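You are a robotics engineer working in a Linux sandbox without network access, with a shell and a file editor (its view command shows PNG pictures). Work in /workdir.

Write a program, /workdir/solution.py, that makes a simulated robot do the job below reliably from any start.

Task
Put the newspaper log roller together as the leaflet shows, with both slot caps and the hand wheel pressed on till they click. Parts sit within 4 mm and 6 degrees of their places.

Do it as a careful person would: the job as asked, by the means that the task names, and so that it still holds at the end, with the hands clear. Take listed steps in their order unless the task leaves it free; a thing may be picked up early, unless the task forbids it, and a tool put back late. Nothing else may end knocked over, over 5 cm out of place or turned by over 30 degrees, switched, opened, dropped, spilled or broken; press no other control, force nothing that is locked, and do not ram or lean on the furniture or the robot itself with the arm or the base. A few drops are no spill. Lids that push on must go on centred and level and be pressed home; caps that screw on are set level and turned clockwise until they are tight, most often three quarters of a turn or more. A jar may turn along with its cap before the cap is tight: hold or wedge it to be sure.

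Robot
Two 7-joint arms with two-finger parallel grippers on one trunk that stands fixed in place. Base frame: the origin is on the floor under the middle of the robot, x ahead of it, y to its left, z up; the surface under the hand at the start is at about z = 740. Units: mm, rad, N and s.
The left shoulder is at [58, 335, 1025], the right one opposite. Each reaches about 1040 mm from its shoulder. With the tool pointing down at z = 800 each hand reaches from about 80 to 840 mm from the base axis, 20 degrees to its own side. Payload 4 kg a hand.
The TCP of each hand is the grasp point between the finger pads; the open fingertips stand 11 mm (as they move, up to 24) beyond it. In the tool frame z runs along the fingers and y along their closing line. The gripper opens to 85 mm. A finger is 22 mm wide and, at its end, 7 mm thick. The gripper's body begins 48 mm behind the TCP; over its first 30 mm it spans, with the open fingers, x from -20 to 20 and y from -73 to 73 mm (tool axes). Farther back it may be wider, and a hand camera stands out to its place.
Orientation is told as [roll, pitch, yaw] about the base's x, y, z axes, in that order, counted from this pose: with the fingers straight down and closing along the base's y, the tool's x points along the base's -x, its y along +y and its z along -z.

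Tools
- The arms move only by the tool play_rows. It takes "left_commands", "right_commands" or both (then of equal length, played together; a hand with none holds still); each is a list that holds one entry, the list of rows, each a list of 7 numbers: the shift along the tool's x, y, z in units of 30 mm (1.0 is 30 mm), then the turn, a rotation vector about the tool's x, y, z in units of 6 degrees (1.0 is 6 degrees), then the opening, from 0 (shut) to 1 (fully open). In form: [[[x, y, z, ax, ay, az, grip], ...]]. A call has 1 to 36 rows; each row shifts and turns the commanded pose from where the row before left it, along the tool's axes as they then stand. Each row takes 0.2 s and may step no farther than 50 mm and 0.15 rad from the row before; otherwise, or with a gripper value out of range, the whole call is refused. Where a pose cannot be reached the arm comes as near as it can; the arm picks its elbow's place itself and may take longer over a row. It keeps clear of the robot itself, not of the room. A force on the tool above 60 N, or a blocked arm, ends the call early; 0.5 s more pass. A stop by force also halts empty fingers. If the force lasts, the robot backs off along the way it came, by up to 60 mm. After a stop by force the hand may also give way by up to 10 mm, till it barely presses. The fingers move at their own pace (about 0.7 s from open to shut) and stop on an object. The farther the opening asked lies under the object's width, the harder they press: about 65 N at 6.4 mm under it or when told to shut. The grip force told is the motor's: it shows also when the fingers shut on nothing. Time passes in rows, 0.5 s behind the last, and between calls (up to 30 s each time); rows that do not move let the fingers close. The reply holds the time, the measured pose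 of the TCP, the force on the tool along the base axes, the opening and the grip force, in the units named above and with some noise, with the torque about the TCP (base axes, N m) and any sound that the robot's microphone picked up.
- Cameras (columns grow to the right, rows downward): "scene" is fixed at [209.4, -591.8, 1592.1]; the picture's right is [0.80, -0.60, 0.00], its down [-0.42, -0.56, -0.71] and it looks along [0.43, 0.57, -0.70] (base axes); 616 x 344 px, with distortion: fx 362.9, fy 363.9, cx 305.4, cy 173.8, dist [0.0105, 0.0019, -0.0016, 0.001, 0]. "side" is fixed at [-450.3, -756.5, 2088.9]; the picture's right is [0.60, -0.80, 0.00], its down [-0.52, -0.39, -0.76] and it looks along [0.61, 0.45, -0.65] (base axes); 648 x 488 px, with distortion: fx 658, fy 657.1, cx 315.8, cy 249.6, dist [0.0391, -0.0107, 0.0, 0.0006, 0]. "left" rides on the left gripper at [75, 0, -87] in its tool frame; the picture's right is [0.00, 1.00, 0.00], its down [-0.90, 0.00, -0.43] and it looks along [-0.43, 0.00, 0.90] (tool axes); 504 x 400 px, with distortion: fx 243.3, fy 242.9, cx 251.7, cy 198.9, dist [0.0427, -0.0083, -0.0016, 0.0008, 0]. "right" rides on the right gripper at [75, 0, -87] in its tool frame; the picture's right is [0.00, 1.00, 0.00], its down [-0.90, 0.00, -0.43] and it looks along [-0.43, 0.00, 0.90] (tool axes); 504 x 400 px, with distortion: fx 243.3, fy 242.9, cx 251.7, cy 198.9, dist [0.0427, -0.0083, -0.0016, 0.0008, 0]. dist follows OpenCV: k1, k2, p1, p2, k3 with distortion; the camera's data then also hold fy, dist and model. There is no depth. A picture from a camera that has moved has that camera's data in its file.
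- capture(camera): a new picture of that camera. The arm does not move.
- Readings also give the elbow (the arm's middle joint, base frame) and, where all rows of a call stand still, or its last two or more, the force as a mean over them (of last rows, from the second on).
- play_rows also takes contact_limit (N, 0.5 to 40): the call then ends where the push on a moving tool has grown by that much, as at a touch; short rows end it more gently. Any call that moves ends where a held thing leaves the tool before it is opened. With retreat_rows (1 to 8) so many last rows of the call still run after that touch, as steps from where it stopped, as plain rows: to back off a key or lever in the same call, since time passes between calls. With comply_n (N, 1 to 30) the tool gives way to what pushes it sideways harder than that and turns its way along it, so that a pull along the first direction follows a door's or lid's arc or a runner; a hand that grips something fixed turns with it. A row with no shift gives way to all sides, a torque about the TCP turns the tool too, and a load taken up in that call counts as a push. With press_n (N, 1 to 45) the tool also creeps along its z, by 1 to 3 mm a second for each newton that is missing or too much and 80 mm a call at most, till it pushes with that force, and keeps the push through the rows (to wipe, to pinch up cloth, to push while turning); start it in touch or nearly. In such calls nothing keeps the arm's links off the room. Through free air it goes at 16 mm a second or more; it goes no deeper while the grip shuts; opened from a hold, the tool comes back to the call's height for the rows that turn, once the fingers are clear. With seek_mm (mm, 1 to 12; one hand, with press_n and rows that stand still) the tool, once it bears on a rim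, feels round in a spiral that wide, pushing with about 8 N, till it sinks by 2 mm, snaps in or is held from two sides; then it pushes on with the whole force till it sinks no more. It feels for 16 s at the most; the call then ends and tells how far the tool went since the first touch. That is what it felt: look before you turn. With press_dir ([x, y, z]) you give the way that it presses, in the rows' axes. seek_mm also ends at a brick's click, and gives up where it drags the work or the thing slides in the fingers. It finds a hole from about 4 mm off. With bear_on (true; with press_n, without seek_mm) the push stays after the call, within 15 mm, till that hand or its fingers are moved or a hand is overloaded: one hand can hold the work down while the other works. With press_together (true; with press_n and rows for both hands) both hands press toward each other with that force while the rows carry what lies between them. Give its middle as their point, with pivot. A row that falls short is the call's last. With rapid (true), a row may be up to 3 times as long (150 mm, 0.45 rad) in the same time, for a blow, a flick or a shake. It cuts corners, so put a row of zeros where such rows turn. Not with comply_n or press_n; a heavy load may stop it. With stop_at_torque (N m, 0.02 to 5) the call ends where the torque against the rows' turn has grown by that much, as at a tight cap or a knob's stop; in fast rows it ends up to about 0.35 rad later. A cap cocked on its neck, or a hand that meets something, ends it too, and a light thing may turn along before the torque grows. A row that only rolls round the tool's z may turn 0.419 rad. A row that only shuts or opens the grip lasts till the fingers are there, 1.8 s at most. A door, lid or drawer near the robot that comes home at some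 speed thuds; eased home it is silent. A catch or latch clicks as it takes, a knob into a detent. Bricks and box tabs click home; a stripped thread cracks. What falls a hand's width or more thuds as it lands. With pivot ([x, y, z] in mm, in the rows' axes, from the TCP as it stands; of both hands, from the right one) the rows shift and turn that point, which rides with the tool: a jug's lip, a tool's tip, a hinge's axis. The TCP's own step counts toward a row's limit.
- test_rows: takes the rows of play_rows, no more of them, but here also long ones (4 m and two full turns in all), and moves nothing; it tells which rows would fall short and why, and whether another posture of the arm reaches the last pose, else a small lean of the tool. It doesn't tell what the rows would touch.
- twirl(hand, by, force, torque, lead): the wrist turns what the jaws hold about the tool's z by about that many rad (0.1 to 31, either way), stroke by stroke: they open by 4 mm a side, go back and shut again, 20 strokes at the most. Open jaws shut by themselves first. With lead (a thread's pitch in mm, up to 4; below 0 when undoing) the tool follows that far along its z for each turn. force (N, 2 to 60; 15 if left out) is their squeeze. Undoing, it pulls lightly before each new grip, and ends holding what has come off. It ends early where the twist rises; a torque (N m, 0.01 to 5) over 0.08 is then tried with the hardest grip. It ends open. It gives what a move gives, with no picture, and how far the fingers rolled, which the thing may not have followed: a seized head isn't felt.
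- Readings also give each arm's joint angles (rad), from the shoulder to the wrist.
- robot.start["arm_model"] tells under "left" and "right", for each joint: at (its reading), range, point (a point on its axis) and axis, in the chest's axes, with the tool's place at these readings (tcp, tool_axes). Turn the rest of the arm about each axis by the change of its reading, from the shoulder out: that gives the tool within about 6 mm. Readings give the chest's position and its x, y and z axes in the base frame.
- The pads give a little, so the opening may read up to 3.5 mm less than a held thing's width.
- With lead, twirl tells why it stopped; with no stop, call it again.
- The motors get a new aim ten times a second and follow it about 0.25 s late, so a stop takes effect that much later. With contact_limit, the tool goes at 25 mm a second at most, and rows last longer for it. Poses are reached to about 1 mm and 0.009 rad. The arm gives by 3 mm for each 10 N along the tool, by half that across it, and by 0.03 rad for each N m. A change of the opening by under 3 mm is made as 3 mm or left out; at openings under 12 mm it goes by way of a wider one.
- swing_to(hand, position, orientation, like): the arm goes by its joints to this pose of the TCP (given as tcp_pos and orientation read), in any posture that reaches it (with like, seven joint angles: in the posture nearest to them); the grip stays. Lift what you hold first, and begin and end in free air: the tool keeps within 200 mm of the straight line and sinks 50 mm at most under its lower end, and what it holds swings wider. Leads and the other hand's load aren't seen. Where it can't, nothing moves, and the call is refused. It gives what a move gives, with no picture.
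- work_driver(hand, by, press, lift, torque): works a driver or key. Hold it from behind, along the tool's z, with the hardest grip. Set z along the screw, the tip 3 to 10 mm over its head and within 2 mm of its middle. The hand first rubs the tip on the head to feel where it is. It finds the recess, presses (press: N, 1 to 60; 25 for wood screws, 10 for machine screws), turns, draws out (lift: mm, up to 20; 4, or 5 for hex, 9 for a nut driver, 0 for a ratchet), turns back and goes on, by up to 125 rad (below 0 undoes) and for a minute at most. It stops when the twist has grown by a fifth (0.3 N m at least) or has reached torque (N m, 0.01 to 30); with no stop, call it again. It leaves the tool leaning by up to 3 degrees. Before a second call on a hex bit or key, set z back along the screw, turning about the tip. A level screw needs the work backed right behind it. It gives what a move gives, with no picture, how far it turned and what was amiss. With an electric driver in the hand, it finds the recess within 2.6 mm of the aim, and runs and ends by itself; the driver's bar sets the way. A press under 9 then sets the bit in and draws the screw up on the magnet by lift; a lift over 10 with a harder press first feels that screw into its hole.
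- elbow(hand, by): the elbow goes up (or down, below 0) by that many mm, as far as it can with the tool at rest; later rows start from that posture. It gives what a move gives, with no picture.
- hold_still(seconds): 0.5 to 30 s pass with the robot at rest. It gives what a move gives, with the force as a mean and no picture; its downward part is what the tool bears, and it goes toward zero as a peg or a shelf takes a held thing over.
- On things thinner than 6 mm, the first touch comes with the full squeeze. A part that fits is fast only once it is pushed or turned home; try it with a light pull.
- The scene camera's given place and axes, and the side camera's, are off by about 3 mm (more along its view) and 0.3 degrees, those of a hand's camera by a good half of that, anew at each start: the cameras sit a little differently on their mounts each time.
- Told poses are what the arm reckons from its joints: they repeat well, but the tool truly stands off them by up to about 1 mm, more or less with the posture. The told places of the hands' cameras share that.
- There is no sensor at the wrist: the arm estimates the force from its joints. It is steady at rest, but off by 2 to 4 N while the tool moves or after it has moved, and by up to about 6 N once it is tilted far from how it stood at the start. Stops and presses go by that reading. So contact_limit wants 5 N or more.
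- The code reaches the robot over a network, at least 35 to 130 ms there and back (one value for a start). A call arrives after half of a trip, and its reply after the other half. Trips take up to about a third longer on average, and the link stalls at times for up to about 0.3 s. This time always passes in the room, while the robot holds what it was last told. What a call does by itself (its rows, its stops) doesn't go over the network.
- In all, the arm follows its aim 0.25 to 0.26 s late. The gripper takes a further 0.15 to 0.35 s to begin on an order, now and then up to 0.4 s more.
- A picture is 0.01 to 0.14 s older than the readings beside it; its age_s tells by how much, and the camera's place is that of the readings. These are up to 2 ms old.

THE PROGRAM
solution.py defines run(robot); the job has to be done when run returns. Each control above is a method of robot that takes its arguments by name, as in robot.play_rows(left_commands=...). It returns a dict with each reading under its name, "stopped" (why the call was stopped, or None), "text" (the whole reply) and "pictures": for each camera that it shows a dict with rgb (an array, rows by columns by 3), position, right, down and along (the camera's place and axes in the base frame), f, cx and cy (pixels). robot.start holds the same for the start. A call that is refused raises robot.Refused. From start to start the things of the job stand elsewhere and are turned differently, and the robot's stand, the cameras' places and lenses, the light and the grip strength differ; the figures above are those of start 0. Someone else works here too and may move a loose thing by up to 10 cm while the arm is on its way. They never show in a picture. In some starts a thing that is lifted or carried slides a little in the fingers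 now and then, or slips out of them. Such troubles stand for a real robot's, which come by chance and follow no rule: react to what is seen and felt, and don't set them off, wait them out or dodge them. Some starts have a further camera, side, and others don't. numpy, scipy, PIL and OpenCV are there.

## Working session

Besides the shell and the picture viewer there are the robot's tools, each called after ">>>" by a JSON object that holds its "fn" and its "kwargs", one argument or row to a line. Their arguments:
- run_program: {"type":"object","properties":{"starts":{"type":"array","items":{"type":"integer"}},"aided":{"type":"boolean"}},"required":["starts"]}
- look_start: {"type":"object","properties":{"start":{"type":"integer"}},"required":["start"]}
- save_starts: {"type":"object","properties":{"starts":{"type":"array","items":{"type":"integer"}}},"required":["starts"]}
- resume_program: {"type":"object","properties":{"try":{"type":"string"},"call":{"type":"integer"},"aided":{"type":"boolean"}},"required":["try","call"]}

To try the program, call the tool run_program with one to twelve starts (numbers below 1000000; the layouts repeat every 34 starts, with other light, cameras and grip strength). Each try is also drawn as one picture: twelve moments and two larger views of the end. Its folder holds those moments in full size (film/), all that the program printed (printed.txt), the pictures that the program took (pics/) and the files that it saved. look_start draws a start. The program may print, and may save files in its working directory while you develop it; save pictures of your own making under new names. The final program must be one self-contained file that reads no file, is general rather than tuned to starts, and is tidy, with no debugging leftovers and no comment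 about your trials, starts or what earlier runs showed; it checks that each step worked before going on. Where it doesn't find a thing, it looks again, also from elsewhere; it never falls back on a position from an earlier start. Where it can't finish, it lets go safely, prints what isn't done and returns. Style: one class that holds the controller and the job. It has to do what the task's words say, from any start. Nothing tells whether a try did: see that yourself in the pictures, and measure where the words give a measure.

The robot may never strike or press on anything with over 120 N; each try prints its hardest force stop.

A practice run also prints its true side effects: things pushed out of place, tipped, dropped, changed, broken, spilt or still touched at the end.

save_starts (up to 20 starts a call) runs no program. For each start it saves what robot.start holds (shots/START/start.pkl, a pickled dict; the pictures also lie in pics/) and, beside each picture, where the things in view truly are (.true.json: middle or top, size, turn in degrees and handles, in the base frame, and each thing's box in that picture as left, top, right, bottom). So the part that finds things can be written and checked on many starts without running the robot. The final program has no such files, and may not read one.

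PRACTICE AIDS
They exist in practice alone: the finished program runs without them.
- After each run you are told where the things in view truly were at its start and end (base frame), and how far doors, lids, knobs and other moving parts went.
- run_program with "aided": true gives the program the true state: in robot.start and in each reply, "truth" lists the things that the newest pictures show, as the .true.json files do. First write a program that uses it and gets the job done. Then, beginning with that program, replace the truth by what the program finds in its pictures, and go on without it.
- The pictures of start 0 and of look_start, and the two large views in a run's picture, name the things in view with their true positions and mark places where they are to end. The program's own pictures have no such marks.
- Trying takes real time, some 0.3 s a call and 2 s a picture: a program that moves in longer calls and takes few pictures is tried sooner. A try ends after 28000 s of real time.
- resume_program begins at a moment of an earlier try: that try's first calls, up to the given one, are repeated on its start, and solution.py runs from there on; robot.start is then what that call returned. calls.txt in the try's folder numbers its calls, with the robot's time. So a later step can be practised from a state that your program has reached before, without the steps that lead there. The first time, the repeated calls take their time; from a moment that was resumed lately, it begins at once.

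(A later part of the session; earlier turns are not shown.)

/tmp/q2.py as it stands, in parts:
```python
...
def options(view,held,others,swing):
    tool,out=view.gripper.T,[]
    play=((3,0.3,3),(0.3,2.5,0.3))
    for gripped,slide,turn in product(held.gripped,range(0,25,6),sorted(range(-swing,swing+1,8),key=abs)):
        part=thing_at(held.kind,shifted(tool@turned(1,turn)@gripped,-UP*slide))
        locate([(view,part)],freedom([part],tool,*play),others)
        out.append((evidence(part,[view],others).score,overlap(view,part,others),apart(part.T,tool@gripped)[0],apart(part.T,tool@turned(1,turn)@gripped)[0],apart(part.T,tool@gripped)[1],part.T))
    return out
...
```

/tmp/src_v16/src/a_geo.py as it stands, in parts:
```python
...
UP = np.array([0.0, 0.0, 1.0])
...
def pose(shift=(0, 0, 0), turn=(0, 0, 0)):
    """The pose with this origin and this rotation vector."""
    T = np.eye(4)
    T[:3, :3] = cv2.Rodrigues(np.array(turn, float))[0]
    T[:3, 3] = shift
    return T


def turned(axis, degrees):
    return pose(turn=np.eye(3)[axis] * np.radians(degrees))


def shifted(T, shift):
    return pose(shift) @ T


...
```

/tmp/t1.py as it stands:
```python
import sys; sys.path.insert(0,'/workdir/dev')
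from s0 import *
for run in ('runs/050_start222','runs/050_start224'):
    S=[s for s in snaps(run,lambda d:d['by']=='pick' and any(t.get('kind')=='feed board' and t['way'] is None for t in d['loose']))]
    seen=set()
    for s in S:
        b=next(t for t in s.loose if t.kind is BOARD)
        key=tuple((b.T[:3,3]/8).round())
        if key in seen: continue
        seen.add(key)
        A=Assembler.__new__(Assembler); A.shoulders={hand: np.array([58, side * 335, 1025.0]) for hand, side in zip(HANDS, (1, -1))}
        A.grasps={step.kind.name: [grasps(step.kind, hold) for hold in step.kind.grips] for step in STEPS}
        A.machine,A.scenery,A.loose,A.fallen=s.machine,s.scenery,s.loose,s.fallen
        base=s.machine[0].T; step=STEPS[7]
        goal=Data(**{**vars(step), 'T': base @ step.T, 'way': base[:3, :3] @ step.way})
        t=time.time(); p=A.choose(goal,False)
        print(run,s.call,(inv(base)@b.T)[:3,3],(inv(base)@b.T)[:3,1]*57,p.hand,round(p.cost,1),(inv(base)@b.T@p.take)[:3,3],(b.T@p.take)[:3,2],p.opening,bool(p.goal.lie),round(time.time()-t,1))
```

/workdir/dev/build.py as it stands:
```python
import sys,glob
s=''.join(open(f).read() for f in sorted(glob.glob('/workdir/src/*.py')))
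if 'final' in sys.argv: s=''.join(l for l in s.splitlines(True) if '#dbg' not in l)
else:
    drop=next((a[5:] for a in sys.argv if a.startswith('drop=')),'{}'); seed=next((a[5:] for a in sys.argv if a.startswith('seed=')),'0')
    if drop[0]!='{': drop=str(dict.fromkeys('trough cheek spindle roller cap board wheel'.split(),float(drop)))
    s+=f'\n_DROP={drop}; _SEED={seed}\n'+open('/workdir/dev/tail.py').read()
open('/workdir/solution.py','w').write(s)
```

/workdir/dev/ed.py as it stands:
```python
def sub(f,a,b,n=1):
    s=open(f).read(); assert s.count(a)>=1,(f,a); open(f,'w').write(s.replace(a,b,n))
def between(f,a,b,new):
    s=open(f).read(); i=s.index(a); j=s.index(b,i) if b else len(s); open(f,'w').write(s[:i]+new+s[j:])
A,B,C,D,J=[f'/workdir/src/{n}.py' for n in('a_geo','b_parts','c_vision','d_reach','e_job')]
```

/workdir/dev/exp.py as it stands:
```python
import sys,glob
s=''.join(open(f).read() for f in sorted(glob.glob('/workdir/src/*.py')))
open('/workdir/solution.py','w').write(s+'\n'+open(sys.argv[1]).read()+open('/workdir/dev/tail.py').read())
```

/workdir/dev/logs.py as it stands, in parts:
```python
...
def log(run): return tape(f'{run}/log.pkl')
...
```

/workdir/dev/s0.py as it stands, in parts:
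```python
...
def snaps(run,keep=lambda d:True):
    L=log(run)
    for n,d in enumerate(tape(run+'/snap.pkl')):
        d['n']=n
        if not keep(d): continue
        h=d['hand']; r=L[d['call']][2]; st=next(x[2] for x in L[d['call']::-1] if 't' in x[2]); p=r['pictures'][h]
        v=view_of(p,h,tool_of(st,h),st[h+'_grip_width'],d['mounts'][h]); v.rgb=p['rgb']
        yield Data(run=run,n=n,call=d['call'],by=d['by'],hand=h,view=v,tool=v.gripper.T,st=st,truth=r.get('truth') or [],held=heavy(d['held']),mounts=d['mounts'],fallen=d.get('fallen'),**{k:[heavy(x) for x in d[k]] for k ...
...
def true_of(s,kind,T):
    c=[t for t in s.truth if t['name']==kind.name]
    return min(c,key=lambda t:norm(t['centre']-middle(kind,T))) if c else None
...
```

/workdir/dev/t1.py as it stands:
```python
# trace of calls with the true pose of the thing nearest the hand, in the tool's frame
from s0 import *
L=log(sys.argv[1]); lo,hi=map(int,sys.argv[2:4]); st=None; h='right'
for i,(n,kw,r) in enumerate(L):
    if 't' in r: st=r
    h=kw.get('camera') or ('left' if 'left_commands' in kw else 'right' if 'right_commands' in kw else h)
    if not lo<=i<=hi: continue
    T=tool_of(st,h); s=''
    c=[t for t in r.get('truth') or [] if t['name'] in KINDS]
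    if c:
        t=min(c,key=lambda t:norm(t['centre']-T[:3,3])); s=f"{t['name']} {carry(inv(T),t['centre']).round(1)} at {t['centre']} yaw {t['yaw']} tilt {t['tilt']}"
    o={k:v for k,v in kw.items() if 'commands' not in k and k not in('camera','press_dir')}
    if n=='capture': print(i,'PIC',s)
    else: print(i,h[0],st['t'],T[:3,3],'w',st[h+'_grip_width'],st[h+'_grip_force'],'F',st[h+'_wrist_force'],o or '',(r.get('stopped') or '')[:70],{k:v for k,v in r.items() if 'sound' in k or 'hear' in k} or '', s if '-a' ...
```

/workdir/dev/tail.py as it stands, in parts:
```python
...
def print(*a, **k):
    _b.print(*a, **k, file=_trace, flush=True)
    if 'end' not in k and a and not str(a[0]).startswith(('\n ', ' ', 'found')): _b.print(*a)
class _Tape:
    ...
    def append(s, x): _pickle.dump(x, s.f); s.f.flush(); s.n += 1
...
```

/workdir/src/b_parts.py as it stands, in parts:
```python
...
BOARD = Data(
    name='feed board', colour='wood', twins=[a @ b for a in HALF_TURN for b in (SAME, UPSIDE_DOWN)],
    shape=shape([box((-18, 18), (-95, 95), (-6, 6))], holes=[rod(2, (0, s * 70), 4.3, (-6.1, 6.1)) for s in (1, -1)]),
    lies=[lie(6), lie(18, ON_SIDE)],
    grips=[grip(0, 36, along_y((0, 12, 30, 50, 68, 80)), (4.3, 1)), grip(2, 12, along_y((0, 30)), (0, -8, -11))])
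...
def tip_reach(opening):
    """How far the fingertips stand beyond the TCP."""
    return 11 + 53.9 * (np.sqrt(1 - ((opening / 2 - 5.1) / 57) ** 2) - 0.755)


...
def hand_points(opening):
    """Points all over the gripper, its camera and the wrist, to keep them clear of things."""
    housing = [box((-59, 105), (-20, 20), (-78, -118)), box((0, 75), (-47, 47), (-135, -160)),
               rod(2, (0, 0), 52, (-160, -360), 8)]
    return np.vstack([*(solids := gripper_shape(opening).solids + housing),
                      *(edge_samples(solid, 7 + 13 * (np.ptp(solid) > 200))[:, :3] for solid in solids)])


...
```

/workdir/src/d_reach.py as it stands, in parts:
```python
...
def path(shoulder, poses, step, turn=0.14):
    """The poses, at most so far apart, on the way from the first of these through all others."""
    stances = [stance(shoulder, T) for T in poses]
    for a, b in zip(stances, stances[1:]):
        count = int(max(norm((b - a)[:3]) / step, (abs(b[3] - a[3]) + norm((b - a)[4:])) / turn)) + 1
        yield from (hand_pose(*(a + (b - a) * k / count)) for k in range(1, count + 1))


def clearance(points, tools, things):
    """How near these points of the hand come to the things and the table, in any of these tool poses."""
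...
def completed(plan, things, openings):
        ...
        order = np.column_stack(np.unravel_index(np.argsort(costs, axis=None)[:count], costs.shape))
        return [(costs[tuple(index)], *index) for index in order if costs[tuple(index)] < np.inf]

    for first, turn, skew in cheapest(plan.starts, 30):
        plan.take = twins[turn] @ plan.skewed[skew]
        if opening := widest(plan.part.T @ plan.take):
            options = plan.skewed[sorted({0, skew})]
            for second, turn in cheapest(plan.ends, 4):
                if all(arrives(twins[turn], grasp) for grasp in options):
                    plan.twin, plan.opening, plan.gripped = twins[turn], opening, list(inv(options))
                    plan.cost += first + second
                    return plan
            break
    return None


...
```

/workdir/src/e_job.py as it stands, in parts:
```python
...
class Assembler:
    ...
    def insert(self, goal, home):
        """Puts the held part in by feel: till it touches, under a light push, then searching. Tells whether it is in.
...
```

>>> {"fn": "run_program", "kwargs": {
  "starts": [225,226,227,228,229,230,231,232],
  "aided": true
}}

```text
start 225: the program ran to its end; ended at 695 s after 368 calls; force stops 0; side effects: none; picture: runs/051_start225/film.png
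truly, at the start (base frame, mm): side cheek middle [767.0, 433.0, 808.0], turned -75.0 degrees; side cheek middle [781.0, 383.0, 808.0], turned -75.0 degrees; water trough middle [524.0, 215.0, 754.0], turned -146.0 degrees; feed board middle [851.0, 241.0, 746.0], turned 149.0 degrees; winding spindle middle [671.0, -235.0, 759.0], turned -93.0 degrees; pressure roller middle [655.0, -290.0, 764.0], turned -93.0 degrees; slot cap middle [471.0, 50.0, 748.0], turned 139.0 degrees; slot cap middle [560.0, 470.0, 748.0], turned -32.0 degrees; hand wheel middle [613.0, -387.0, 772.0], turned 5.0 degrees; shaft rest middle [657.0, -262.0, 752.0], turned -93.0 degrees
truly, at the end (base frame, mm): side cheek middle [640.0, 112.0, 818.0], turned -90.0 degrees; side cheek middle [640.0, -112.0, 818.0], turned -90.0 degrees; water trough middle [640.0, 0.0, 772.0], turned 90.0 degrees; feed board middle [580.0, 0.0, 809.0], turned 90.0 degrees; winding spindle middle [640.0, -14.0, 820.0], turned -180.0 degrees; pressure roller middle [640.0, 0.0, 846.0], turned 0.0 degrees; slot cap middle [640.0, -112.0, 876.0], turned 90.0 degrees; slot cap middle [640.0, 113.0, 876.0], turned -90.0 degrees; hand wheel middle [640.0, -151.0, 820.0], turned 0.0 degrees; wheel rest middle [613.0, -394.0, 749.0], turned -85.0 degrees
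the feed board has left the fingers; looking again
The log roller is put together.
cpu 131.3 calls 369 pictures 89 MB 269

start 226: the program ran to its end; ended at 808 s after 405 calls; force stops 0; side effects: none; picture: runs/051_start226/film.png
truly, at the start (base frame, mm): side cheek middle [808.0, 367.0, 808.0], turned -60.0 degrees; side cheek middle [834.0, 322.0, 808.0], turned -60.0 degrees; water trough middle [647.0, 206.0, 754.0], turned -1.0 degrees; feed board middle [619.0, 280.0, 746.0], turned 179.0 degrees; winding spindle middle [560.0, -236.0, 759.0], turned -89.0 degrees; pressure roller middle [549.0, -292.0, 764.0], turned -89.0 degrees; slot cap middle [510.0, 91.0, 748.0], turned 112.0 degrees; slot cap middle [510.0, 425.0, 748.0], turned 166.0 degrees; hand wheel middle [734.0, -394.0, 772.0], turned -30.0 degrees; shaft rest middle [548.0, -264.0, 752.0], turned -89.0 degrees
truly, at the end (base frame, mm): side cheek middle [640.0, -112.0, 818.0], turned -90.0 degrees; side cheek middle [640.0, 112.0, 818.0], turned -90.0 degrees; water trough middle [641.0, -1.0, 772.0], turned -90.0 degrees; feed board middle [580.0, 0.0, 809.0], turned -90.0 degrees; winding spindle middle [640.0, -14.0, 820.0], turned -180.0 degrees; pressure roller middle [641.0, -1.0, 846.0], turned 0.0 degrees; slot cap middle [640.0, -112.0, 876.0], turned 90.0 degrees; hand wheel middle [640.0, -151.0, 820.0], turned 0.0 degrees
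the feed board has left the fingers; looking again
the left hand did not arrive (None); looking again
the feed board has left the fingers; looking again
The log roller is put together.
cpu 197.3 calls 406 pictures 106 MB 298

start 227: the program ran to its end; ended at 1182 s after 566 calls; force stops 0; side effects: none; picture: runs/051_start227/film.png
truly, at the start (base frame, mm): side cheek middle [598.0, 399.0, 808.0], turned -96.0 degrees; side cheek middle [593.0, 347.0, 808.0], turned -96.0 degrees; water trough middle [452.0, 26.0, 754.0], turned 84.0 degrees; feed board middle [780.0, 288.0, 746.0], turned 160.0 degrees; winding spindle middle [570.0, -235.0, 759.0], turned -83.0 degrees; pressure roller middle [564.0, -292.0, 764.0], turned -83.0 degrees; slot cap middle [619.0, 277.0, 748.0], turned -142.0 degrees; slot cap middle [602.0, 185.0, 748.0], turned 14.0 degrees; hand wheel middle [659.0, -385.0, 772.0], turned 36.0 degrees; shaft rest middle [561.0, -264.0, 752.0], turned -83.0 degrees; wheel rest middle [663.0, -391.0, 749.0], turned -54.0 degrees; cheek holder middle [596.0, 373.0, 753.0], turned -96.0 degrees; leaflet middle [891.0, -40.0, 873.0], turned -109.0 degrees
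truly, at the end (base frame, mm): side cheek middle [640.0, 112.0, 818.0], turned -90.0 degrees; side cheek middle [640.0, -112.0, 818.0], turned 90.0 degrees; water trough middle [639.0, 1.0, 772.0], turned 90.0 degrees; feed board middle [580.0, 0.0, 809.0], turned -90.0 degrees; winding spindle middle [640.0, -13.0, 820.0], turned -180.0 degrees; pressure roller middle [640.0, 1.0, 847.0], turned 0.0 degrees; slot cap middle [640.0, -112.0, 876.0], turned -90.0 degrees; slot cap middle [640.0, 113.0, 876.0], turned -90.0 degrees; hand wheel middle [640.0, -150.0, 820.0], turned 0.0 degrees; cheek holder middle [596.0, 373.0, 753.0], turned -96.0 degrees
the side cheek has left the fingers; looking again
the side cheek has left the fingers; looking again
the pressure roller has left the fingers; looking again
the feed board has left the fingers; looking again
the left hand did not arrive (None); looking again
the left hand did not arrive (stopped in row 4 (left hand): the arm was blocked; the commanded pose is now the measured one); looking again
the left hand did not arrive (stopped in row 5 (left hand): the arm was blocked; the commanded pose is now the measured one); looking again
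the feed board has left the fingers; looking again
the left hand did not arrive (None); looking again
The log roller is put together.
cpu 217.7 calls 567 pictures 158 MB 285

start 228: the program ran to its end; ended at 648 s after 343 calls; force stops 0; side effects: none; picture: runs/051_start228/film.png
truly, at the start (base frame, mm): side cheek middle [663.0, 398.0, 808.0], turned -118.0 degrees; side cheek middle [639.0, 352.0, 808.0], turned -118.0 degrees; water trough middle [486.0, 248.0, 754.0], turned -2.0 degrees; feed board middle [619.0, 539.0, 746.0], turned -159.0 degrees; winding spindle middle [616.0, -226.0, 759.0], turned -81.0 degrees; pressure roller middle [612.0, -284.0, 764.0], turned -81.0 degrees; slot cap middle [854.0, 365.0, 748.0], turned 102.0 degrees; slot cap middle [740.0, 276.0, 748.0], turned -123.0 degrees; hand wheel middle [570.0, -378.0, 772.0], turned -25.0 degrees; cheek holder middle [651.0, 375.0, 753.0], turned -118.0 degrees; shaft rest middle [608.0, -256.0, 752.0], turned -81.0 degrees
truly, at the end (base frame, mm): side cheek middle [640.0, 112.0, 818.0], turned -90.0 degrees; side cheek middle [640.0, -112.0, 818.0], turned -90.0 degrees; water trough middle [640.0, 0.0, 772.0], turned -90.0 degrees; feed board middle [580.0, 0.0, 809.0], turned 90.0 degrees; winding spindle middle [641.0, -14.0, 820.0], turned -180.0 degrees; pressure roller middle [640.0, 0.0, 846.0], turned 0.0 degrees; slot cap middle [640.0, 112.0, 876.0], turned 90.0 degrees; slot cap middle [640.0, -112.0, 876.0], turned -90.0 degrees; hand wheel middle [641.0, -151.0, 820.0], turned 0.0 degrees; wheel rest middle [567.0, -385.0, 749.0], turned -114.0 degrees
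the feed board has left the fingers; looking again
The log roller is put together.
cpu 102.3 calls 344 pictures 87 MB 280

start 229: the program ran to its end; ended at 842 s after 448 calls; force stops 0; side effects: none; picture: runs/051_start229/film.png
truly, at the start (base frame, mm): side cheek middle [792.0, 344.0, 808.0], turned -119.0 degrees; side cheek middle [767.0, 298.0, 808.0], turned -119.0 degrees; water trough middle [447.0, -88.0, 754.0], turned 129.0 degrees; feed board middle [822.0, 124.0, 746.0], turned 121.0 degrees; winding spindle middle [576.0, -298.0, 759.0], turned -94.0 degrees; pressure roller middle [559.0, -353.0, 764.0], turned -94.0 degrees; slot cap middle [617.0, 140.0, 748.0], turned -103.0 degrees; slot cap middle [510.0, 96.0, 748.0], turned 90.0 degrees; hand wheel middle [665.0, -504.0, 772.0], turned 28.0 degrees; shaft rest middle [561.0, -325.0, 752.0], turned -94.0 degrees
truly, at the end (base frame, mm): side cheek middle [640.0, 12.0, 818.0], turned -90.0 degrees; side cheek middle [640.0, -212.0, 818.0], turned -90.0 degrees; water trough middle [640.0, -100.0, 772.0], turned 90.0 degrees; feed board middle [580.0, -99.0, 809.0], turned 90.0 degrees; winding spindle middle [640.0, -113.0, 820.0], turned -180.0 degrees; pressure roller middle [640.0, -99.0, 846.0], turned 0.0 degrees; slot cap middle [640.0, 12.0, 876.0], turned -90.0 degrees; slot cap middle [640.0, -212.0, 876.0], turned 90.0 degrees; hand wheel middle [641.0, -250.0, 820.0], turned 0.0 degrees; wheel rest middle [670.0, -509.0, 749.0], turned -62.0 degrees; shaft rest middle [561.0, -325.0, 752.0], turned -94.0 degrees
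the feed board has left the fingers; looking again
the feed board has left the fingers; looking again
the feed board has left the fingers; looking again
The log roller is put together.
cpu 88.2 calls 449 pictures 122 MB 279

start 230: the program ran to its end; ended at 676 s after 345 calls; force stops 0; side effects: none; picture: runs/051_start230/film.png
truly, at the start (base frame, mm): side cheek middle [651.0, 413.0, 808.0], turned -114.0 degrees; side cheek middle [630.0, 366.0, 808.0], turned -114.0 degrees; water trough middle [761.0, 155.0, 754.0], turned 95.0 degrees; feed board middle [504.0, 392.0, 746.0], turned -86.0 degrees; winding spindle middle [643.0, -197.0, 759.0], turned -93.0 degrees; pressure roller middle [627.0, -252.0, 764.0], turned -93.0 degrees; slot cap middle [552.0, 266.0, 748.0], turned 82.0 degrees; slot cap middle [627.0, 195.0, 748.0], turned 141.0 degrees; hand wheel middle [707.0, -346.0, 772.0], turned 8.0 degrees; shaft rest middle [629.0, -224.0, 752.0], turned -93.0 degrees
truly, at the end (base frame, mm): side cheek middle [640.0, 112.0, 818.0], turned -90.0 degrees; side cheek middle [640.0, -112.0, 818.0], turned -90.0 degrees; water trough middle [640.0, 0.0, 772.0], turned 90.0 degrees; feed board middle [580.0, 0.0, 809.0], turned 90.0 degrees; winding spindle middle [640.0, -14.0, 820.0], turned 180.0 degrees; pressure roller middle [640.0, 0.0, 846.0], turned 0.0 degrees; slot cap middle [640.0, 112.0, 876.0], turned 90.0 degrees; slot cap middle [640.0, -112.0, 876.0], turned 90.0 degrees; hand wheel middle [639.0, -151.0, 820.0], turned 0.0 degrees; cheek holder middle [641.0, 390.0, 753.0], turned -114.0 degrees
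the feed board has left the fingers; looking again
The log roller is put together.
cpu 109.1 calls 346 pictures 85 MB 270

start 231: the program ran to its end; ended at 637 s after 339 calls; force stops 0; side effects: none; picture: runs/051_start231/film.png
truly, at the start (base frame, mm): side cheek middle [728.0, 512.0, 808.0], turned -86.0 degrees; side cheek middle [732.0, 460.0, 808.0], turned -86.0 degrees; water trough middle [623.0, 334.0, 754.0], turned -24.0 degrees; feed board middle [512.0, 598.0, 746.0], turned 27.0 degrees; winding spindle middle [710.0, -124.0, 759.0], turned -83.0 degrees; pressure roller middle [704.0, -181.0, 764.0], turned -83.0 degrees; slot cap middle [559.0, 507.0, 748.0], turned -75.0 degrees; slot cap middle [903.0, 540.0, 748.0], turned -47.0 degrees; hand wheel middle [578.0, -289.0, 772.0], turned -25.0 degrees; cheek holder middle [730.0, 486.0, 753.0], turned -86.0 degrees
truly, at the end (base frame, mm): side cheek middle [690.0, 212.0, 818.0], turned -90.0 degrees; side cheek middle [690.0, -12.0, 818.0], turned -90.0 degrees; water trough middle [690.0, 100.0, 772.0], turned -90.0 degrees; feed board middle [630.0, 100.0, 809.0], turned -90.0 degrees; winding spindle middle [689.0, 87.0, 820.0], turned 180.0 degrees; pressure roller middle [690.0, 99.0, 846.0], turned 0.0 degrees; slot cap middle [690.0, -12.0, 876.0], turned -90.0 degrees; slot cap middle [690.0, 212.0, 876.0], turned -90.0 degrees; hand wheel middle [689.0, -50.0, 820.0], turned 0.0 degrees
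the feed board has left the fingers; looking again
The log roller is put together.
cpu 91.1 calls 340 pictures 83 MB 270

start 232: the program ran to its end; ended at 774 s after 380 calls; force stops 0; side effects: none; picture: runs/051_start232/film.png
truly, at the start (base frame, mm): side cheek middle [639.0, 250.0, 808.0], turned -87.0 degrees; side cheek middle [642.0, 199.0, 808.0], turned -87.0 degrees; water trough middle [519.0, 80.0, 754.0], turned 35.0 degrees; feed board middle [497.0, 386.0, 746.0], turned -13.0 degrees; winding spindle middle [661.0, -322.0, 759.0], turned -96.0 degrees; pressure roller middle [643.0, -377.0, 764.0], turned -96.0 degrees; slot cap middle [529.0, 274.0, 748.0], turned 132.0 degrees; slot cap middle [913.0, 127.0, 748.0], turned 149.0 degrees; hand wheel middle [730.0, -471.0, 772.0], turned 26.0 degrees; cheek holder middle [640.0, 224.0, 753.0], turned -87.0 degrees
truly, at the end (base frame, mm): side cheek middle [690.0, 12.0, 818.0], turned -90.0 degrees; side cheek middle [690.0, -212.0, 818.0], turned -90.0 degrees; water trough middle [690.0, -100.0, 772.0], turned 90.0 degrees; feed board middle [630.0, -100.0, 809.0], turned -90.0 degrees; winding spindle middle [690.0, -114.0, 820.0], turned -180.0 degrees; pressure roller middle [690.0, -101.0, 846.0], turned 0.0 degrees; slot cap middle [690.0, -212.0, 876.0], turned 90.0 degrees; slot cap middle [690.0, 12.0, 876.0], turned 90.0 degrees; hand wheel middle [691.0, -251.0, 820.0], turned 0.0 degrees
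the slot cap is no longer where it was; looking again
the feed board has left the fingers; looking again
The log roller is put together.
cpu 97.1 calls 381 pictures 96 MB 270
```

```bash
cd /workdir; python3 dev/ev.py runs/051; for s in 225 226 227 228 229 230 231 232; do echo == $s; grep -n "snag\|DROPPED\|TROUBLE\|feed board \(left\|right\)" runs/051_start$s/trace.txt | cut -c1-170; done
```

```text
== 225
72:   snag None
74:  327 feed board left 5.7 36 62 [  0.   7. -21.] [ 0.   -0.31  0.95] skew 0 STOPOVER
80:   snag None
83:  370 feed board left 4.9 36 62 [  0. -12. -22.] [0. 0. 1.] skew 0 
86:   load [-0.5 -0.2 -0.1] [ 0.1 -0.1 -0. ] 0.98 drift [ 0.9 -1.   0.4] DROPPED on pin 1 3.7
88: TROUBLE 397.9 None None 44.8 222
90:   snag [580.4931412   70.28916884 812.99999999]
92:  477 feed board right 8.1 36 62 [  0. -68.  22.] [ 0. -0. -1.] skew 8 STOPOVER
99:   snag None
102:  554 feed board right 3.5 36 62 [  0. -12. -22.] [0. 0. 1.] skew 0 
== 226
67:   snag None
70:  320 feed board left 4.3 36 62 [  0. -12. -22.] [0. 0. 1.] skew 0 
73:   load [-0.7 -0.2  0.7] [ 0.1 -0.1 -0.1] 0.99 drift [ 1.1 -0.3 -0.8] DROPPED on pin -1 -3.4
75: TROUBLE 345.2 None None 43.9 202
77:   snag [579.38234091 -70.0535371  810.99999988]
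79:  435 feed board left 20.4 36 48 [  0. -30. -22.] [0. 0. 1.] skew 8 STOPOVER
81: TROUBLE 487.8 None None 36.4 251
83: TROUBLE 489.3 stopped in row 4 (left hand): the arm was blocked; the commanded pose is now the measured one None 0.0 252
85:   snag [579.38234091 -70.05353709 808.99999988]
87:  576 feed board left 8.2 36 54 [  0. -68. -22.] [0. 0. 1.] skew 8 STOPOVER
94:   snag None
97:  662 feed board left 3.6 36 62 [  0. -12. -22.] [0. 0. 1.] skew 0 
== 227
13: TROUBLE 131.5 stopped in row 6 (left hand): the held thing left the tool; the commanded pose is now the measured one None 0.0 56
18: TROUBLE 237.0 stopped in row 13 (right hand): the held thing left the tool; the commanded pose is now the measured one None 19.5 104
54: TROUBLE 480.9 stopped in row 5 (right hand): the held thing left the tool; the commanded pose is now the measured one None 0.0 230
88:   snag None
91:  683 feed board left 5.4 36 62 [  0. -10.  22.] [ 0.   -0.1  -0.99] skew 0 
94:   load [-0.2  0.6  0.3] [-0.2 -0.   0.1] 0.99 drift [-0.1 -0.4 -0.1] DROPPED on pin -1 -1.9
96: TROUBLE 708.8 None None 44.7 358
98:   snag [579.34656138 -69.4699863  808.99999996]
100:  792 feed board left 20.0 36 62 [ 0. 30. 22.] [ 0. -0. -1.] skew 8 STOPOVER
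102: TROUBLE 845.2 None None 36.3 403
104: TROUBLE 846.8 stopped in row 4 (left hand): the arm was blocked; the commanded pose is now the measured one None 36.3 404
106: TROUBLE 848.5 stopped in row 5 (left hand): the arm was blocked; the commanded pose is now the measured one None 36.3 405
108: TROUBLE 850.2 stopped in row 5 (left hand): the arm was blocked; the commanded pose is now the measured one None 0.0 406
110: TROUBLE 853.3 None None 6.1 408
112:   snag [579.34656138 -69.4699863  806.99999996]
114:  945 feed board left 6.8 36 48 [  0. -82.  22.] [ 0.    0.1  -0.99] skew 4 STOPOVER
122:   snag None
125:  1033 feed board left 3.6 36 62 [  0. -12. -22.] [0. 0. 1.] skew 0 
== 228
68:   snag None
71:  330 feed board left 6.9 36 62 [  0. -12. -22.] [0. 0. 1.] skew 0 
75:   load [-0.7 -0.9  0.4] [ 0.3 -0.1 -0.1] 0.97 drift [ 1.  -0.6 -0.5] DROPPED on pin -1 12.0
77: TROUBLE 359.7 None None 43.9 204
79:   snag [580.21962641 -68.76659345 812.99999993]
81:  440 feed board left 6.2 36 48 [  0. -66.  22.] [ 0.   -0.1  -0.99] skew 4 STOPOVER
87:   snag None
90:  508 feed board left 3.5 36 62 [  0. -12. -22.] [0. 0. 1.] skew 0 
== 229
68:   snag None
71:  337 feed board left 9.6 36 62 [ 0. 52. 22.] [ 0.   -0.1  -0.99] skew 4 
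74:   load [-1.1  0.7  0.8] [ 4.1 -0.1 -0.5] 0.97 drift [-0.8  0.4 -0.1] DROPPED on pin 1 -19.2
76: TROUBLE 363.9 None None 44.0 202
78:   snag [579.70920071 -29.77253142 812.99999989]
80:  449 feed board right 4.2 36 62 [  0. -68. -19.] [0. 0. 1.] skew 0 STOPOVER
86:   snag None
89:  495 feed board right 3.6 36 62 [  0. -12. -22.] [0. 0. 1.] skew 0 
91: TROUBLE 510.6 stopped in row 8 (right hand): the held thing left the tool; the commanded pose is now the measured one None 0.0 269
93:   snag None
96:  597 feed board right 3.2 36 62 [  0. -12. -22.] [0. 0. 1.] skew 0 
98: TROUBLE 609.5 None None 33.6 318
100:   snag None
103:  695 feed board right 3.2 36 62 [  0. -12. -22.] [0. 0. 1.] skew 0 
== 230
73:   snag None
76:  351 feed board left 5.7 36 62 [  0. -12. -22.] [0. 0. 1.] skew 0 
79:   load [-0.9  0.6  0.6] [-0.2 -0.   0.2] 0.99 drift [-0.1  0.2  0.2] DROPPED on pin -1 2.9
81: TROUBLE 380.4 None None 44.8 206
83:   snag [580.6897172  -69.26143504 813.        ]
85:  466 feed board left 5.5 36 48 [  0. -68. -22.] [0. 0. 1.] skew 0 STOPOVER
91:   snag None
94:  532 feed board left 3.5 36 62 [  0. -12. -22.] [0. 0. 1.] skew 0 
== 231
65:   snag None
68:  327 feed board left 6.6 36 62 [  0. -12. -22.] [0. 0. 1.] skew 0 
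71:   load [-0.3 -0.8  0.7] [ 0.3 -0.   0. ] 0.97 drift [ 0.5 -1.8  0.4] DROPPED on pin -1 2.3
73: TROUBLE 355.5 None None 44.9 197
75:   snag [631.07551219  31.23550603 812.99999994]
77:  432 feed board left 5.6 36 62 [  0. -68. -22.] [0. 0. 1.] skew 0 STOPOVER
84:   snag None
87:  496 feed board left 3.7 36 62 [  0. -12. -22.] [0. 0. 1.] skew 0 
== 232
47: TROUBLE 278.6 None None 45.1 137
71:   snag None
74:  438 feed board left 7.2 36 62 [  0. -10.  22.] [ 0.   -0.1  -0.99] skew 0 
77:   load [ 0.2 -0.2  0.7] [ 0.1  0.1 -0.1] 1.0 drift [ 0.9 -1.   1.1] DROPPED on pin 1 -2.7
79: TROUBLE 470.1 None None 43.9 234
81:   snag [630.36247228 -30.19448726 812.99999996]
83:  562 feed board right 5.6 36 62 [  0. -66.  22.] [ 0.   -0.1  -0.99] skew 0 STOPOVER
89:   snag None
92:  625 feed board right 3.7 36 62 [  0. -12. -22.] [0. 0. 1.] skew 0 
```

```bash
cd /workdir; export OMP_NUM_THREADS=1 OPENBLAS_NUM_THREADS=1
cat > /tmp/t2.py <<'EOF'
import sys; sys.path.insert(0,'/workdir/dev')
from s0 import *
for run in ('runs/051_start226','runs/051_start227'):
    s=next(snaps(run,lambda d:d['by']=='pick' and any(t.get('kind')=='feed board' and t['way'] is None for t in d['loose'])))
    b=next(t for t in s.loose if t.kind is BOARD); base=s.machine[0].T
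    print(run,(inv(base)@b.T)[:3].round(3).tolist(), true_of(s,BOARD,b.T))
    things=s.machine+s.scenery+s.loose
    for y in (-80,-68,-50,-30,30,50,68,80):
      for bite in (4.3,1):
        row=[]
        for skew in range(-24,25,4):
            best=(-99,'')
            for side in (1,-1):
              for ang in (-12,-6,0,6,12):
                z=turned(0,ang)[:3,:3]@np.array([0,0,-np.sign(b.T[2,2])]); across=np.array([1.,0,0])
                T=pose(z*(bite-tip_reach(36))); T[:3,:3]=np.column_stack([np.cross(side*across,z),side*across,z])
                T=b.T@shifted(turned(1,skew)@T,(0,y,0))
                c=min((min(clearance(hand_points(48),[shifted(T,UP*h)],[t]) for h in (0,12,30,60)),t.kind.name[-5:]) for t in things)
                best=max(best,c)
            row.append(f'{best[0]:5.1f}{best[1][:2]}')
        print(y,bite,' '.join(row))
EOF
python3 /tmp/t2.py
```

```text
runs/051_start226 [[0.994, 0.075, 0.078, -55.163], [-0.068, 0.993, -0.092, 0.705], [-0.084, 0.086, 0.993, 77.329]] {'name': 'feed board', 'centre': [585.0, -1.0, 818.0], 'size': [190.0, 36.0, 12.0], 'yaw': 86.0, 'tilt': 7, 'foot_top_z': [802.0, 834.0]}
-80 4.3   3.4bo   4.0bo   4.1bo   2.8ol  -0.6ol  -5.3ol  -9.1ol -13.8ol -12.0ol -14.0ol -13.3ol -10.2ol -12.3ol
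-80 1   4.2bo   4.0bo   4.3bo   4.4bo   0.6t   -3.1ol  -7.7ol -11.7ol -13.3ol -11.0ol -13.3ol -13.0ol -13.0ol
-68 4.3   3.9bo   4.2bo   4.3bo   3.9ol  -0.7ol  -5.4ol -10.1ol -14.4ol -12.4ol -13.5ol -14.3ol -11.4ol -13.6ol
-68 1   4.2bo   4.3bo   4.8bo   4.6bo   1.6ol  -3.1ol  -7.9ol -12.0ol -14.3ol -10.3ol -13.5ol -13.8ol -12.2ol
-50 4.3   3.9bo   4.2bo   4.3bo   3.9ol  -0.7ol  -5.3ol  -9.9ol -14.4ol -12.8ol -11.6ol -13.0ol -12.9ol -13.5ol
-50 1   4.2bo   4.3bo   4.8bo   4.6bo   1.7ol  -3.0ol  -7.8ol -12.4ol -14.8ol -12.0ol -11.7ol -12.5ol -12.8ol
-30 4.3   3.9bo   4.2bo   4.3bo   4.0ol  -0.5ol  -5.2ol  -9.8ol -14.2ol -13.7ol -10.8ol -12.7ol -13.0ol -13.3ol
-30 1   4.2bo   4.3bo   4.8bo   4.6bo   2.2ol  -2.6ol  -7.0ol -11.1ol -13.9ol -14.1ol -11.2ol -13.4ol -14.1ol
30 4.3   3.9bo   4.0ol   3.6ol   2.8ol   1.6ol  -1.7ol  -5.1ol  -8.5ol -11.7ol -11.0ol -13.8ol -15.0ol -13.7ol
30 1   4.2bo   4.3bo   4.1ol   3.2ol   2.0ol  -0.1ol  -2.1ol  -5.2ol  -8.4ol -10.6ol -12.7ol -14.8ol -14.0ol
50 4.3   3.7ol   2.9ol   1.9ol   1.4ol   0.5ol  -1.8ol  -3.8ol  -6.6ol  -9.5ol -11.3ol -13.4ol -13.6ol -14.8ol
50 1   4.2bo   4.0bo   2.8ol   1.5ol   0.9ol  -1.1ol  -3.3ol  -5.2ol  -8.4ol -10.9ol -13.7ol -13.8ol -14.4ol
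68 4.3   2.9ol   1.7ol   0.6ol  -0.1ol  -0.8ol  -2.7ol  -4.6ol  -6.9ol  -9.6ol -11.8ol -13.5ol -14.5ol -14.3ol
68 1   4.1ol   3.0ol   1.6ol   0.4ol  -0.6ol  -1.9ol  -4.2ol  -6.5ol  -8.3ol -11.4ol -14.2ol -13.7ol -14.2ol
80 4.3   2.3ol   0.8ol  -0.2ol  -1.2ol  -1.6ol  -3.0ol  -5.4ol  -7.0ol  -9.7ol -12.2ol -14.5ol -14.5ol -14.3ol
80 1   3.1ol   2.0ol   0.9ol  -0.3ol  -1.5ol  -2.9ol  -4.6ol  -7.1ol  -8.7ol -11.4ol -13.9ol -14.0ol -13.5ol
runs/051_start227 [[0.998, 0.029, 0.062, -58.518], [-0.023, 0.996, -0.092, 0.249], [-0.064, 0.09, 0.994, 75.92]] {'name': 'feed board', 'centre': [582.0, 0.0, 819.0], 'size': [190.0, 36.0, 12.0], 'yaw': 88.0, 'tilt': 6, 'foot_top_z': [803.0, 834.0]}
-80 4.3   3.3t    4.0bo   4.1bo   3.2ol  -1.2ol  -6.0ol -10.3ol -14.2ol -11.7ol -14.5ol -12.8ol  -9.8ol -11.7ol
-80 1   4.0bo   4.0bo   4.3bo   4.4bo   1.0ol  -3.7ol  -8.0ol -11.7ol -13.6ol -11.8ol -13.2ol -12.8ol -13.2ol
-68 4.3   3.6bo   4.2bo   4.3bo   3.8ol  -0.8ol  -5.5ol -10.2ol -14.4ol -12.1ol -14.2ol -13.6ol -10.9ol -12.5ol
-68 1   4.2bo   4.3bo   4.8bo   4.6ol   1.4ol  -3.3ol  -7.9ol -12.5ol -14.2ol -11.0ol -13.4ol -13.8ol -12.5ol
-50 4.3   3.6bo   4.2bo   4.3bo   4.4ol  -0.2ol  -4.8ol  -9.3ol -14.1ol -13.4ol -12.6ol -13.4ol -12.5ol -12.9ol
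-50 1   4.2bo   4.3bo   4.8bo   4.9bo   2.1ol  -2.5ol  -7.2ol -11.8ol -14.6ol -11.1ol -12.3ol -13.7ol -12.3ol
-30 4.3   3.6bo   4.2bo   4.3bo   4.9bo   0.5ol  -4.1ol  -8.5ol -12.7ol -14.1ol -10.7ol -13.3ol -14.2ol -11.8ol
-30 1   4.2bo   4.3bo   4.8bo   4.9bo   3.2ol  -1.4ol  -6.1ol -10.8ol -14.8ol -12.9ol -10.6ol -12.1ol -12.9ol
30 4.3   3.6bo   4.2bo   4.3bo   4.9bo   3.8ol  -0.5ol  -4.9ol  -9.2ol -13.1ol -14.1ol -11.8ol -11.8ol -13.7ol
30 1   4.2bo   4.3bo   4.8bo   4.9bo   5.2bo   2.6ol  -1.9ol  -6.0ol  -9.9ol -12.8ol -13.6ol -11.4ol -14.6ol
50 4.3   3.6bo   4.2bo   4.3bo   4.9bo   4.7bo   1.0ol  -3.4ol  -7.5ol -11.3ol -12.7ol -13.3ol -11.3ol -13.5ol
50 1   4.2bo   4.3bo   4.8bo   4.9bo   5.2bo   4.0ol  -0.2ol  -4.3ol  -8.0ol -11.3ol -12.2ol -12.4ol -14.4ol
68 4.3   3.6bo   4.2bo   4.3bo   4.9bo   5.4bo   2.3ol  -1.9ol  -6.0ol  -9.6ol -12.9ol -13.4ol -11.3ol -14.3ol
68 1   4.2bo   4.3bo   4.8bo   4.9bo   5.2bo   4.6ol   1.4ol  -2.7ol  -6.3ol  -9.6ol -12.4ol -11.9ol -13.4ol
80 4.3   3.6bo   4.2bo   4.3bo   4.9bo   5.4bo   3.1ol  -0.9ol  -4.9ol  -8.4ol -11.5ol -12.5ol -11.9ol -14.1ol
80 1   4.2bo   4.3bo   4.8bo   4.9bo   5.2bo   4.5ol   2.1ol  -1.6ol  -5.2ol  -8.5ol -10.2ol -11.2ol -14.5ol
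```

```bash
cd /workdir; cat > /tmp/e1.py <<'EOF'
import sys; sys.path.insert(0,'/workdir/dev')
from ed import *
sub(D,"for grasp in options):","for grasp in options[:1 if goal.lie else 2]):")
EOF
python3 /tmp/e1.py; export OMP_NUM_THREADS=1 OPENBLAS_NUM_THREADS=1; sed -i "s#('runs/050_start222','runs/050_start224')#('runs/051_start226','runs/051_start227')#" /tmp/t1.py; python3 /tmp/t1.py; ls -d runs/03[678]*; ls runs/038*; head -5 runs/038*/calls.txt; cut -c1-200 runs/038*/trace.txt | head -20; grep -n TROUBLE runs/036_start155/trace.txt | cut -c1-120 | head
```

```text
   snag [579.4 -70.1 811. ]
runs/051_start226 245 [-55.2   0.7  77.3] [ 4.3 56.6  4.9] left 10.3 [-62.7 -68.3  89.7] [ 0.1  0.1 -1. ] 62 True 37.7
   snag [579.4 -70.1 809. ]
runs/051_start226 297 [ -62.7 -139.    62.8] [ -1.6 -56.8  -4.6] left 8.2 [-63.4 -72.9  89.8] [ 0.1  0.1 -1. ] 54 True 19.1
   snag [579.3 -69.5 809. ]
runs/051_start227 397 [-58.5   0.2  75.9] [ 1.6 56.7  5.1] left 10.3 [-63.2 -69.   88. ] [ 0.1  0.1 -1. ] 54 True 33.4
   snag [579.3 -69.5 807. ]
runs/051_start227 454 [ -52.1 -139.1   61.7] [  7.4 -56.3  -4.8] left 6.6 [-63.2 -69.5  89. ] [ 0.1 -0.1 -1. ] 48 True 14.8
runs/036_start151
runs/036_start152
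runs/036_start153
runs/036_start154
runs/036_start155
runs/036_start156
runs/036_start157
runs/036_start158
runs/037_start155
runs/038_start155
calls.txt
film
film.png
log.pkl
pics
printed.txt
snap.pkl
solution.py
trace.txt
1 3.4 s play_rows
2 5.5 s play_rows
3 9.1 s play_rows
4 12.8 s play_rows
5 12.9 s capture
   nudge left [890. -55. 790.] [ 0.68 -0.29 -0.67] [-48. -28.   0.]
there was no way to take the pressure roller up; looking again
 TROUBLE 373.5 None None 85.3 10
found [('wheel', [807.0, -373.0, 772.0], 0, 0.94), ('board', [659.0, 526.0, 746.0], 0, 0.96), ('t cap', [761.0, 279.0, 748.0], 0, 0.98), ('t cap', [455.0, 350.0, 748.0], 0, 0.99), ('oller', [841.0, -9

  468 pressure roller right 7.0 32 58 [  0. -18.  19.] [ 0.   -0.1  -0.99] skew 4 
   seen 0.88 0.88 [1.9 0. ]   seen 0.91 0.96 [0.1 0. ]the pressure roller has left the fingers; looking again
 TROUBLE 495.5 stopped in row 3 (right hand): the held thing left the tool; the commanded pose is now the measured one None 0.0 57
found [('wheel', [807.0, -373.0, 772.0], 0, 0.91), ('board', [659.0, 526.0, 746.0], 0, 0.92), ('t cap', [761.0, 279.0, 748.0], 0, 0.99), ('t cap', [455.0, 350.0, 748.0], 0, 0.97), ('oller', [857.0, -8

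  577 pressure roller right 7.6 32 58 [  0. -16. -19.] [ 0.   -0.21  0.98] skew 4 
   seen 0.89 0.89 [0.3 0. ]   seen 0.88 0.89 [0.6 0.1]
  605 pressure roller right 7.6 32 58 [  0. -16. -19.] [ 0.   -0.21  0.98] skew 4 
   seen 0.9 0.9 [0.5 0.1]   seen 0.89 0.89 [0.2 0.1]
   load [-0.4  2.  -2.9] [3.7 0.  1. ] 0.87 drift [-2.8  0.8  0.4]
   load [-0.9  2.3 -1.4] [3.6 0.1 0.8] 0.85 drift [-2.5  0.2  0.6]
   load [-0.6  0.8 -1.9] [-0.3  0.1 -0. ] 0.85 drift [-2.7  0.4  0.5]
   load [-0.5  2.4 -1.6] [3.6 0.1 0.8] 0.85 drift [-2.6  0.4  0.6]
   inserted True [ 0.6  0.7 -0.1] [1.5, 0.6, 0.7] None
   eased [ 0.6  0.7 -0.1] [1.5, 0.6, 0.7]
45: TROUBLE 240.7 None None 46.3 128
48: TROUBLE 322.1 None None 85.3 163
51: TROUBLE 402.3 None None 85.3 190
54: TROUBLE 466.9 None None 85.3 217
57: TROUBLE 532.8 None None 85.3 244
60: TROUBLE 597.6 None None 85.3 273
63: TROUBLE 664.7 None None 85.3 301
66: TROUBLE 732.0 None None 85.3 329
69: TROUBLE 797.8 None None 85.3 356
72: TROUBLE 860.8 None None 85.3 382
```

```bash
cd /workdir; export OMP_NUM_THREADS=1 OPENBLAS_NUM_THREADS=1; ls runs/036_start155; head -3 runs/038_start155/printed.txt; grep -n " 35[0-9]\.[0-9] s\| 36[0-9]\.[0-9] s" runs/036_start155/calls.txt | head -20; python3 - <<'EOF'
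import sys; sys.path.insert(0,'/workdir/dev')
from logs import *
L=log('runs/038_start155'); print(L[0][2]['t'])
EOF
```

```text
calls.txt
film
film.png
log.pkl
pics
printed.txt
snap.pkl
solution.py
trace.txt
there was no way to take the pressure roller up; looking again
the pressure roller has left the fingers; looking again
The log roller is put together.
163:163 353.1 s play_rows
164:164 354.4 s play_rows
165:165 355.4 s play_rows
166:166 356.3 s play_rows
167:167 363.1 s play_rows
168:168 366.8 s play_rows
169:169 366.9 s capture
170:170 369.4 s play_rows
171:171 369.5 s capture
322.1
```

```bash
cd /workdir; export OMP_NUM_THREADS=1 OPENBLAS_NUM_THREADS=1; sed -n 160,163p runs/036_start155/calls.txt; python3 dev/mkexp.py runs/036_start155 162 && python3 dev/exp.py /tmp/exp1.py && python3 -c "import solution"
```

```text
160 318.8 s capture
161 322.1 s play_rows
162 322.2 s capture
163 353.1 s play_rows
right 169 [('hand wheel', array([ 807., -373.,  772.])), ('feed board', array([659., 526., 746.])), ('slot cap', array([761., 279., 748.])), ('slot cap', array([455., 350., 748.])), ('pressure roller', array([885., -67., 752.]))]
```

>>> {"fn": "resume_program", "kwargs": {
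  "try": "036_start155",
  "call": 162,
  "aided": true
}}

```text
start 155: the program ran to its end; ended at 1012 s after 311 calls; force stops 0; side effects: none; picture: runs/052_start155/film.png
truly, at the start (base frame, mm): side cheek middle [703.0, 412.0, 808.0], turned -84.0 degrees; side cheek middle [708.0, 361.0, 808.0], turned -84.0 degrees; water trough middle [590.0, 184.0, 754.0], turned 28.0 degrees; feed board middle [656.0, 524.0, 746.0], turned 157.0 degrees; winding spindle middle [693.0, -198.0, 759.0], turned -93.0 degrees; pressure roller middle [677.0, -253.0, 764.0], turned -93.0 degrees; slot cap middle [452.0, 348.0, 748.0], turned 64.0 degrees; slot cap middle [759.0, 278.0, 748.0], turned 161.0 degrees; hand wheel middle [805.0, -375.0, 772.0], turned 7.0 degrees; shaft rest middle [678.0, -225.0, 752.0], turned -93.0 degrees
truly, at the end (base frame, mm): side cheek middle [690.0, 112.0, 818.0], turned -90.0 degrees; side cheek middle [690.0, -112.0, 818.0], turned -90.0 degrees; water trough middle [690.0, -1.0, 772.0], turned -90.0 degrees; feed board middle [630.0, 0.0, 809.0], turned 90.0 degrees; winding spindle middle [691.0, -12.0, 820.0], turned -180.0 degrees; pressure roller middle [690.0, -1.0, 846.0], turned 0.0 degrees; slot cap middle [690.0, 112.0, 876.0], turned 90.0 degrees; slot cap middle [690.0, -112.0, 876.0], turned 90.0 degrees; hand wheel middle [691.0, -149.0, 820.0], turned 180.0 degrees
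there was no way to take the pressure roller up; looking again
the pressure roller has left the fingers; looking again
there was no way to take the pressure roller up; looking again
The log roller is put together.
cpu 113.4 calls 312 pictures 77 MB 274
```

```bash
cd /workdir; cp -r src /tmp/src_v17; python3 dev/build.py; awk 'length>120 && !/#dbg/' src/*.py
```

```text
(no output)
```

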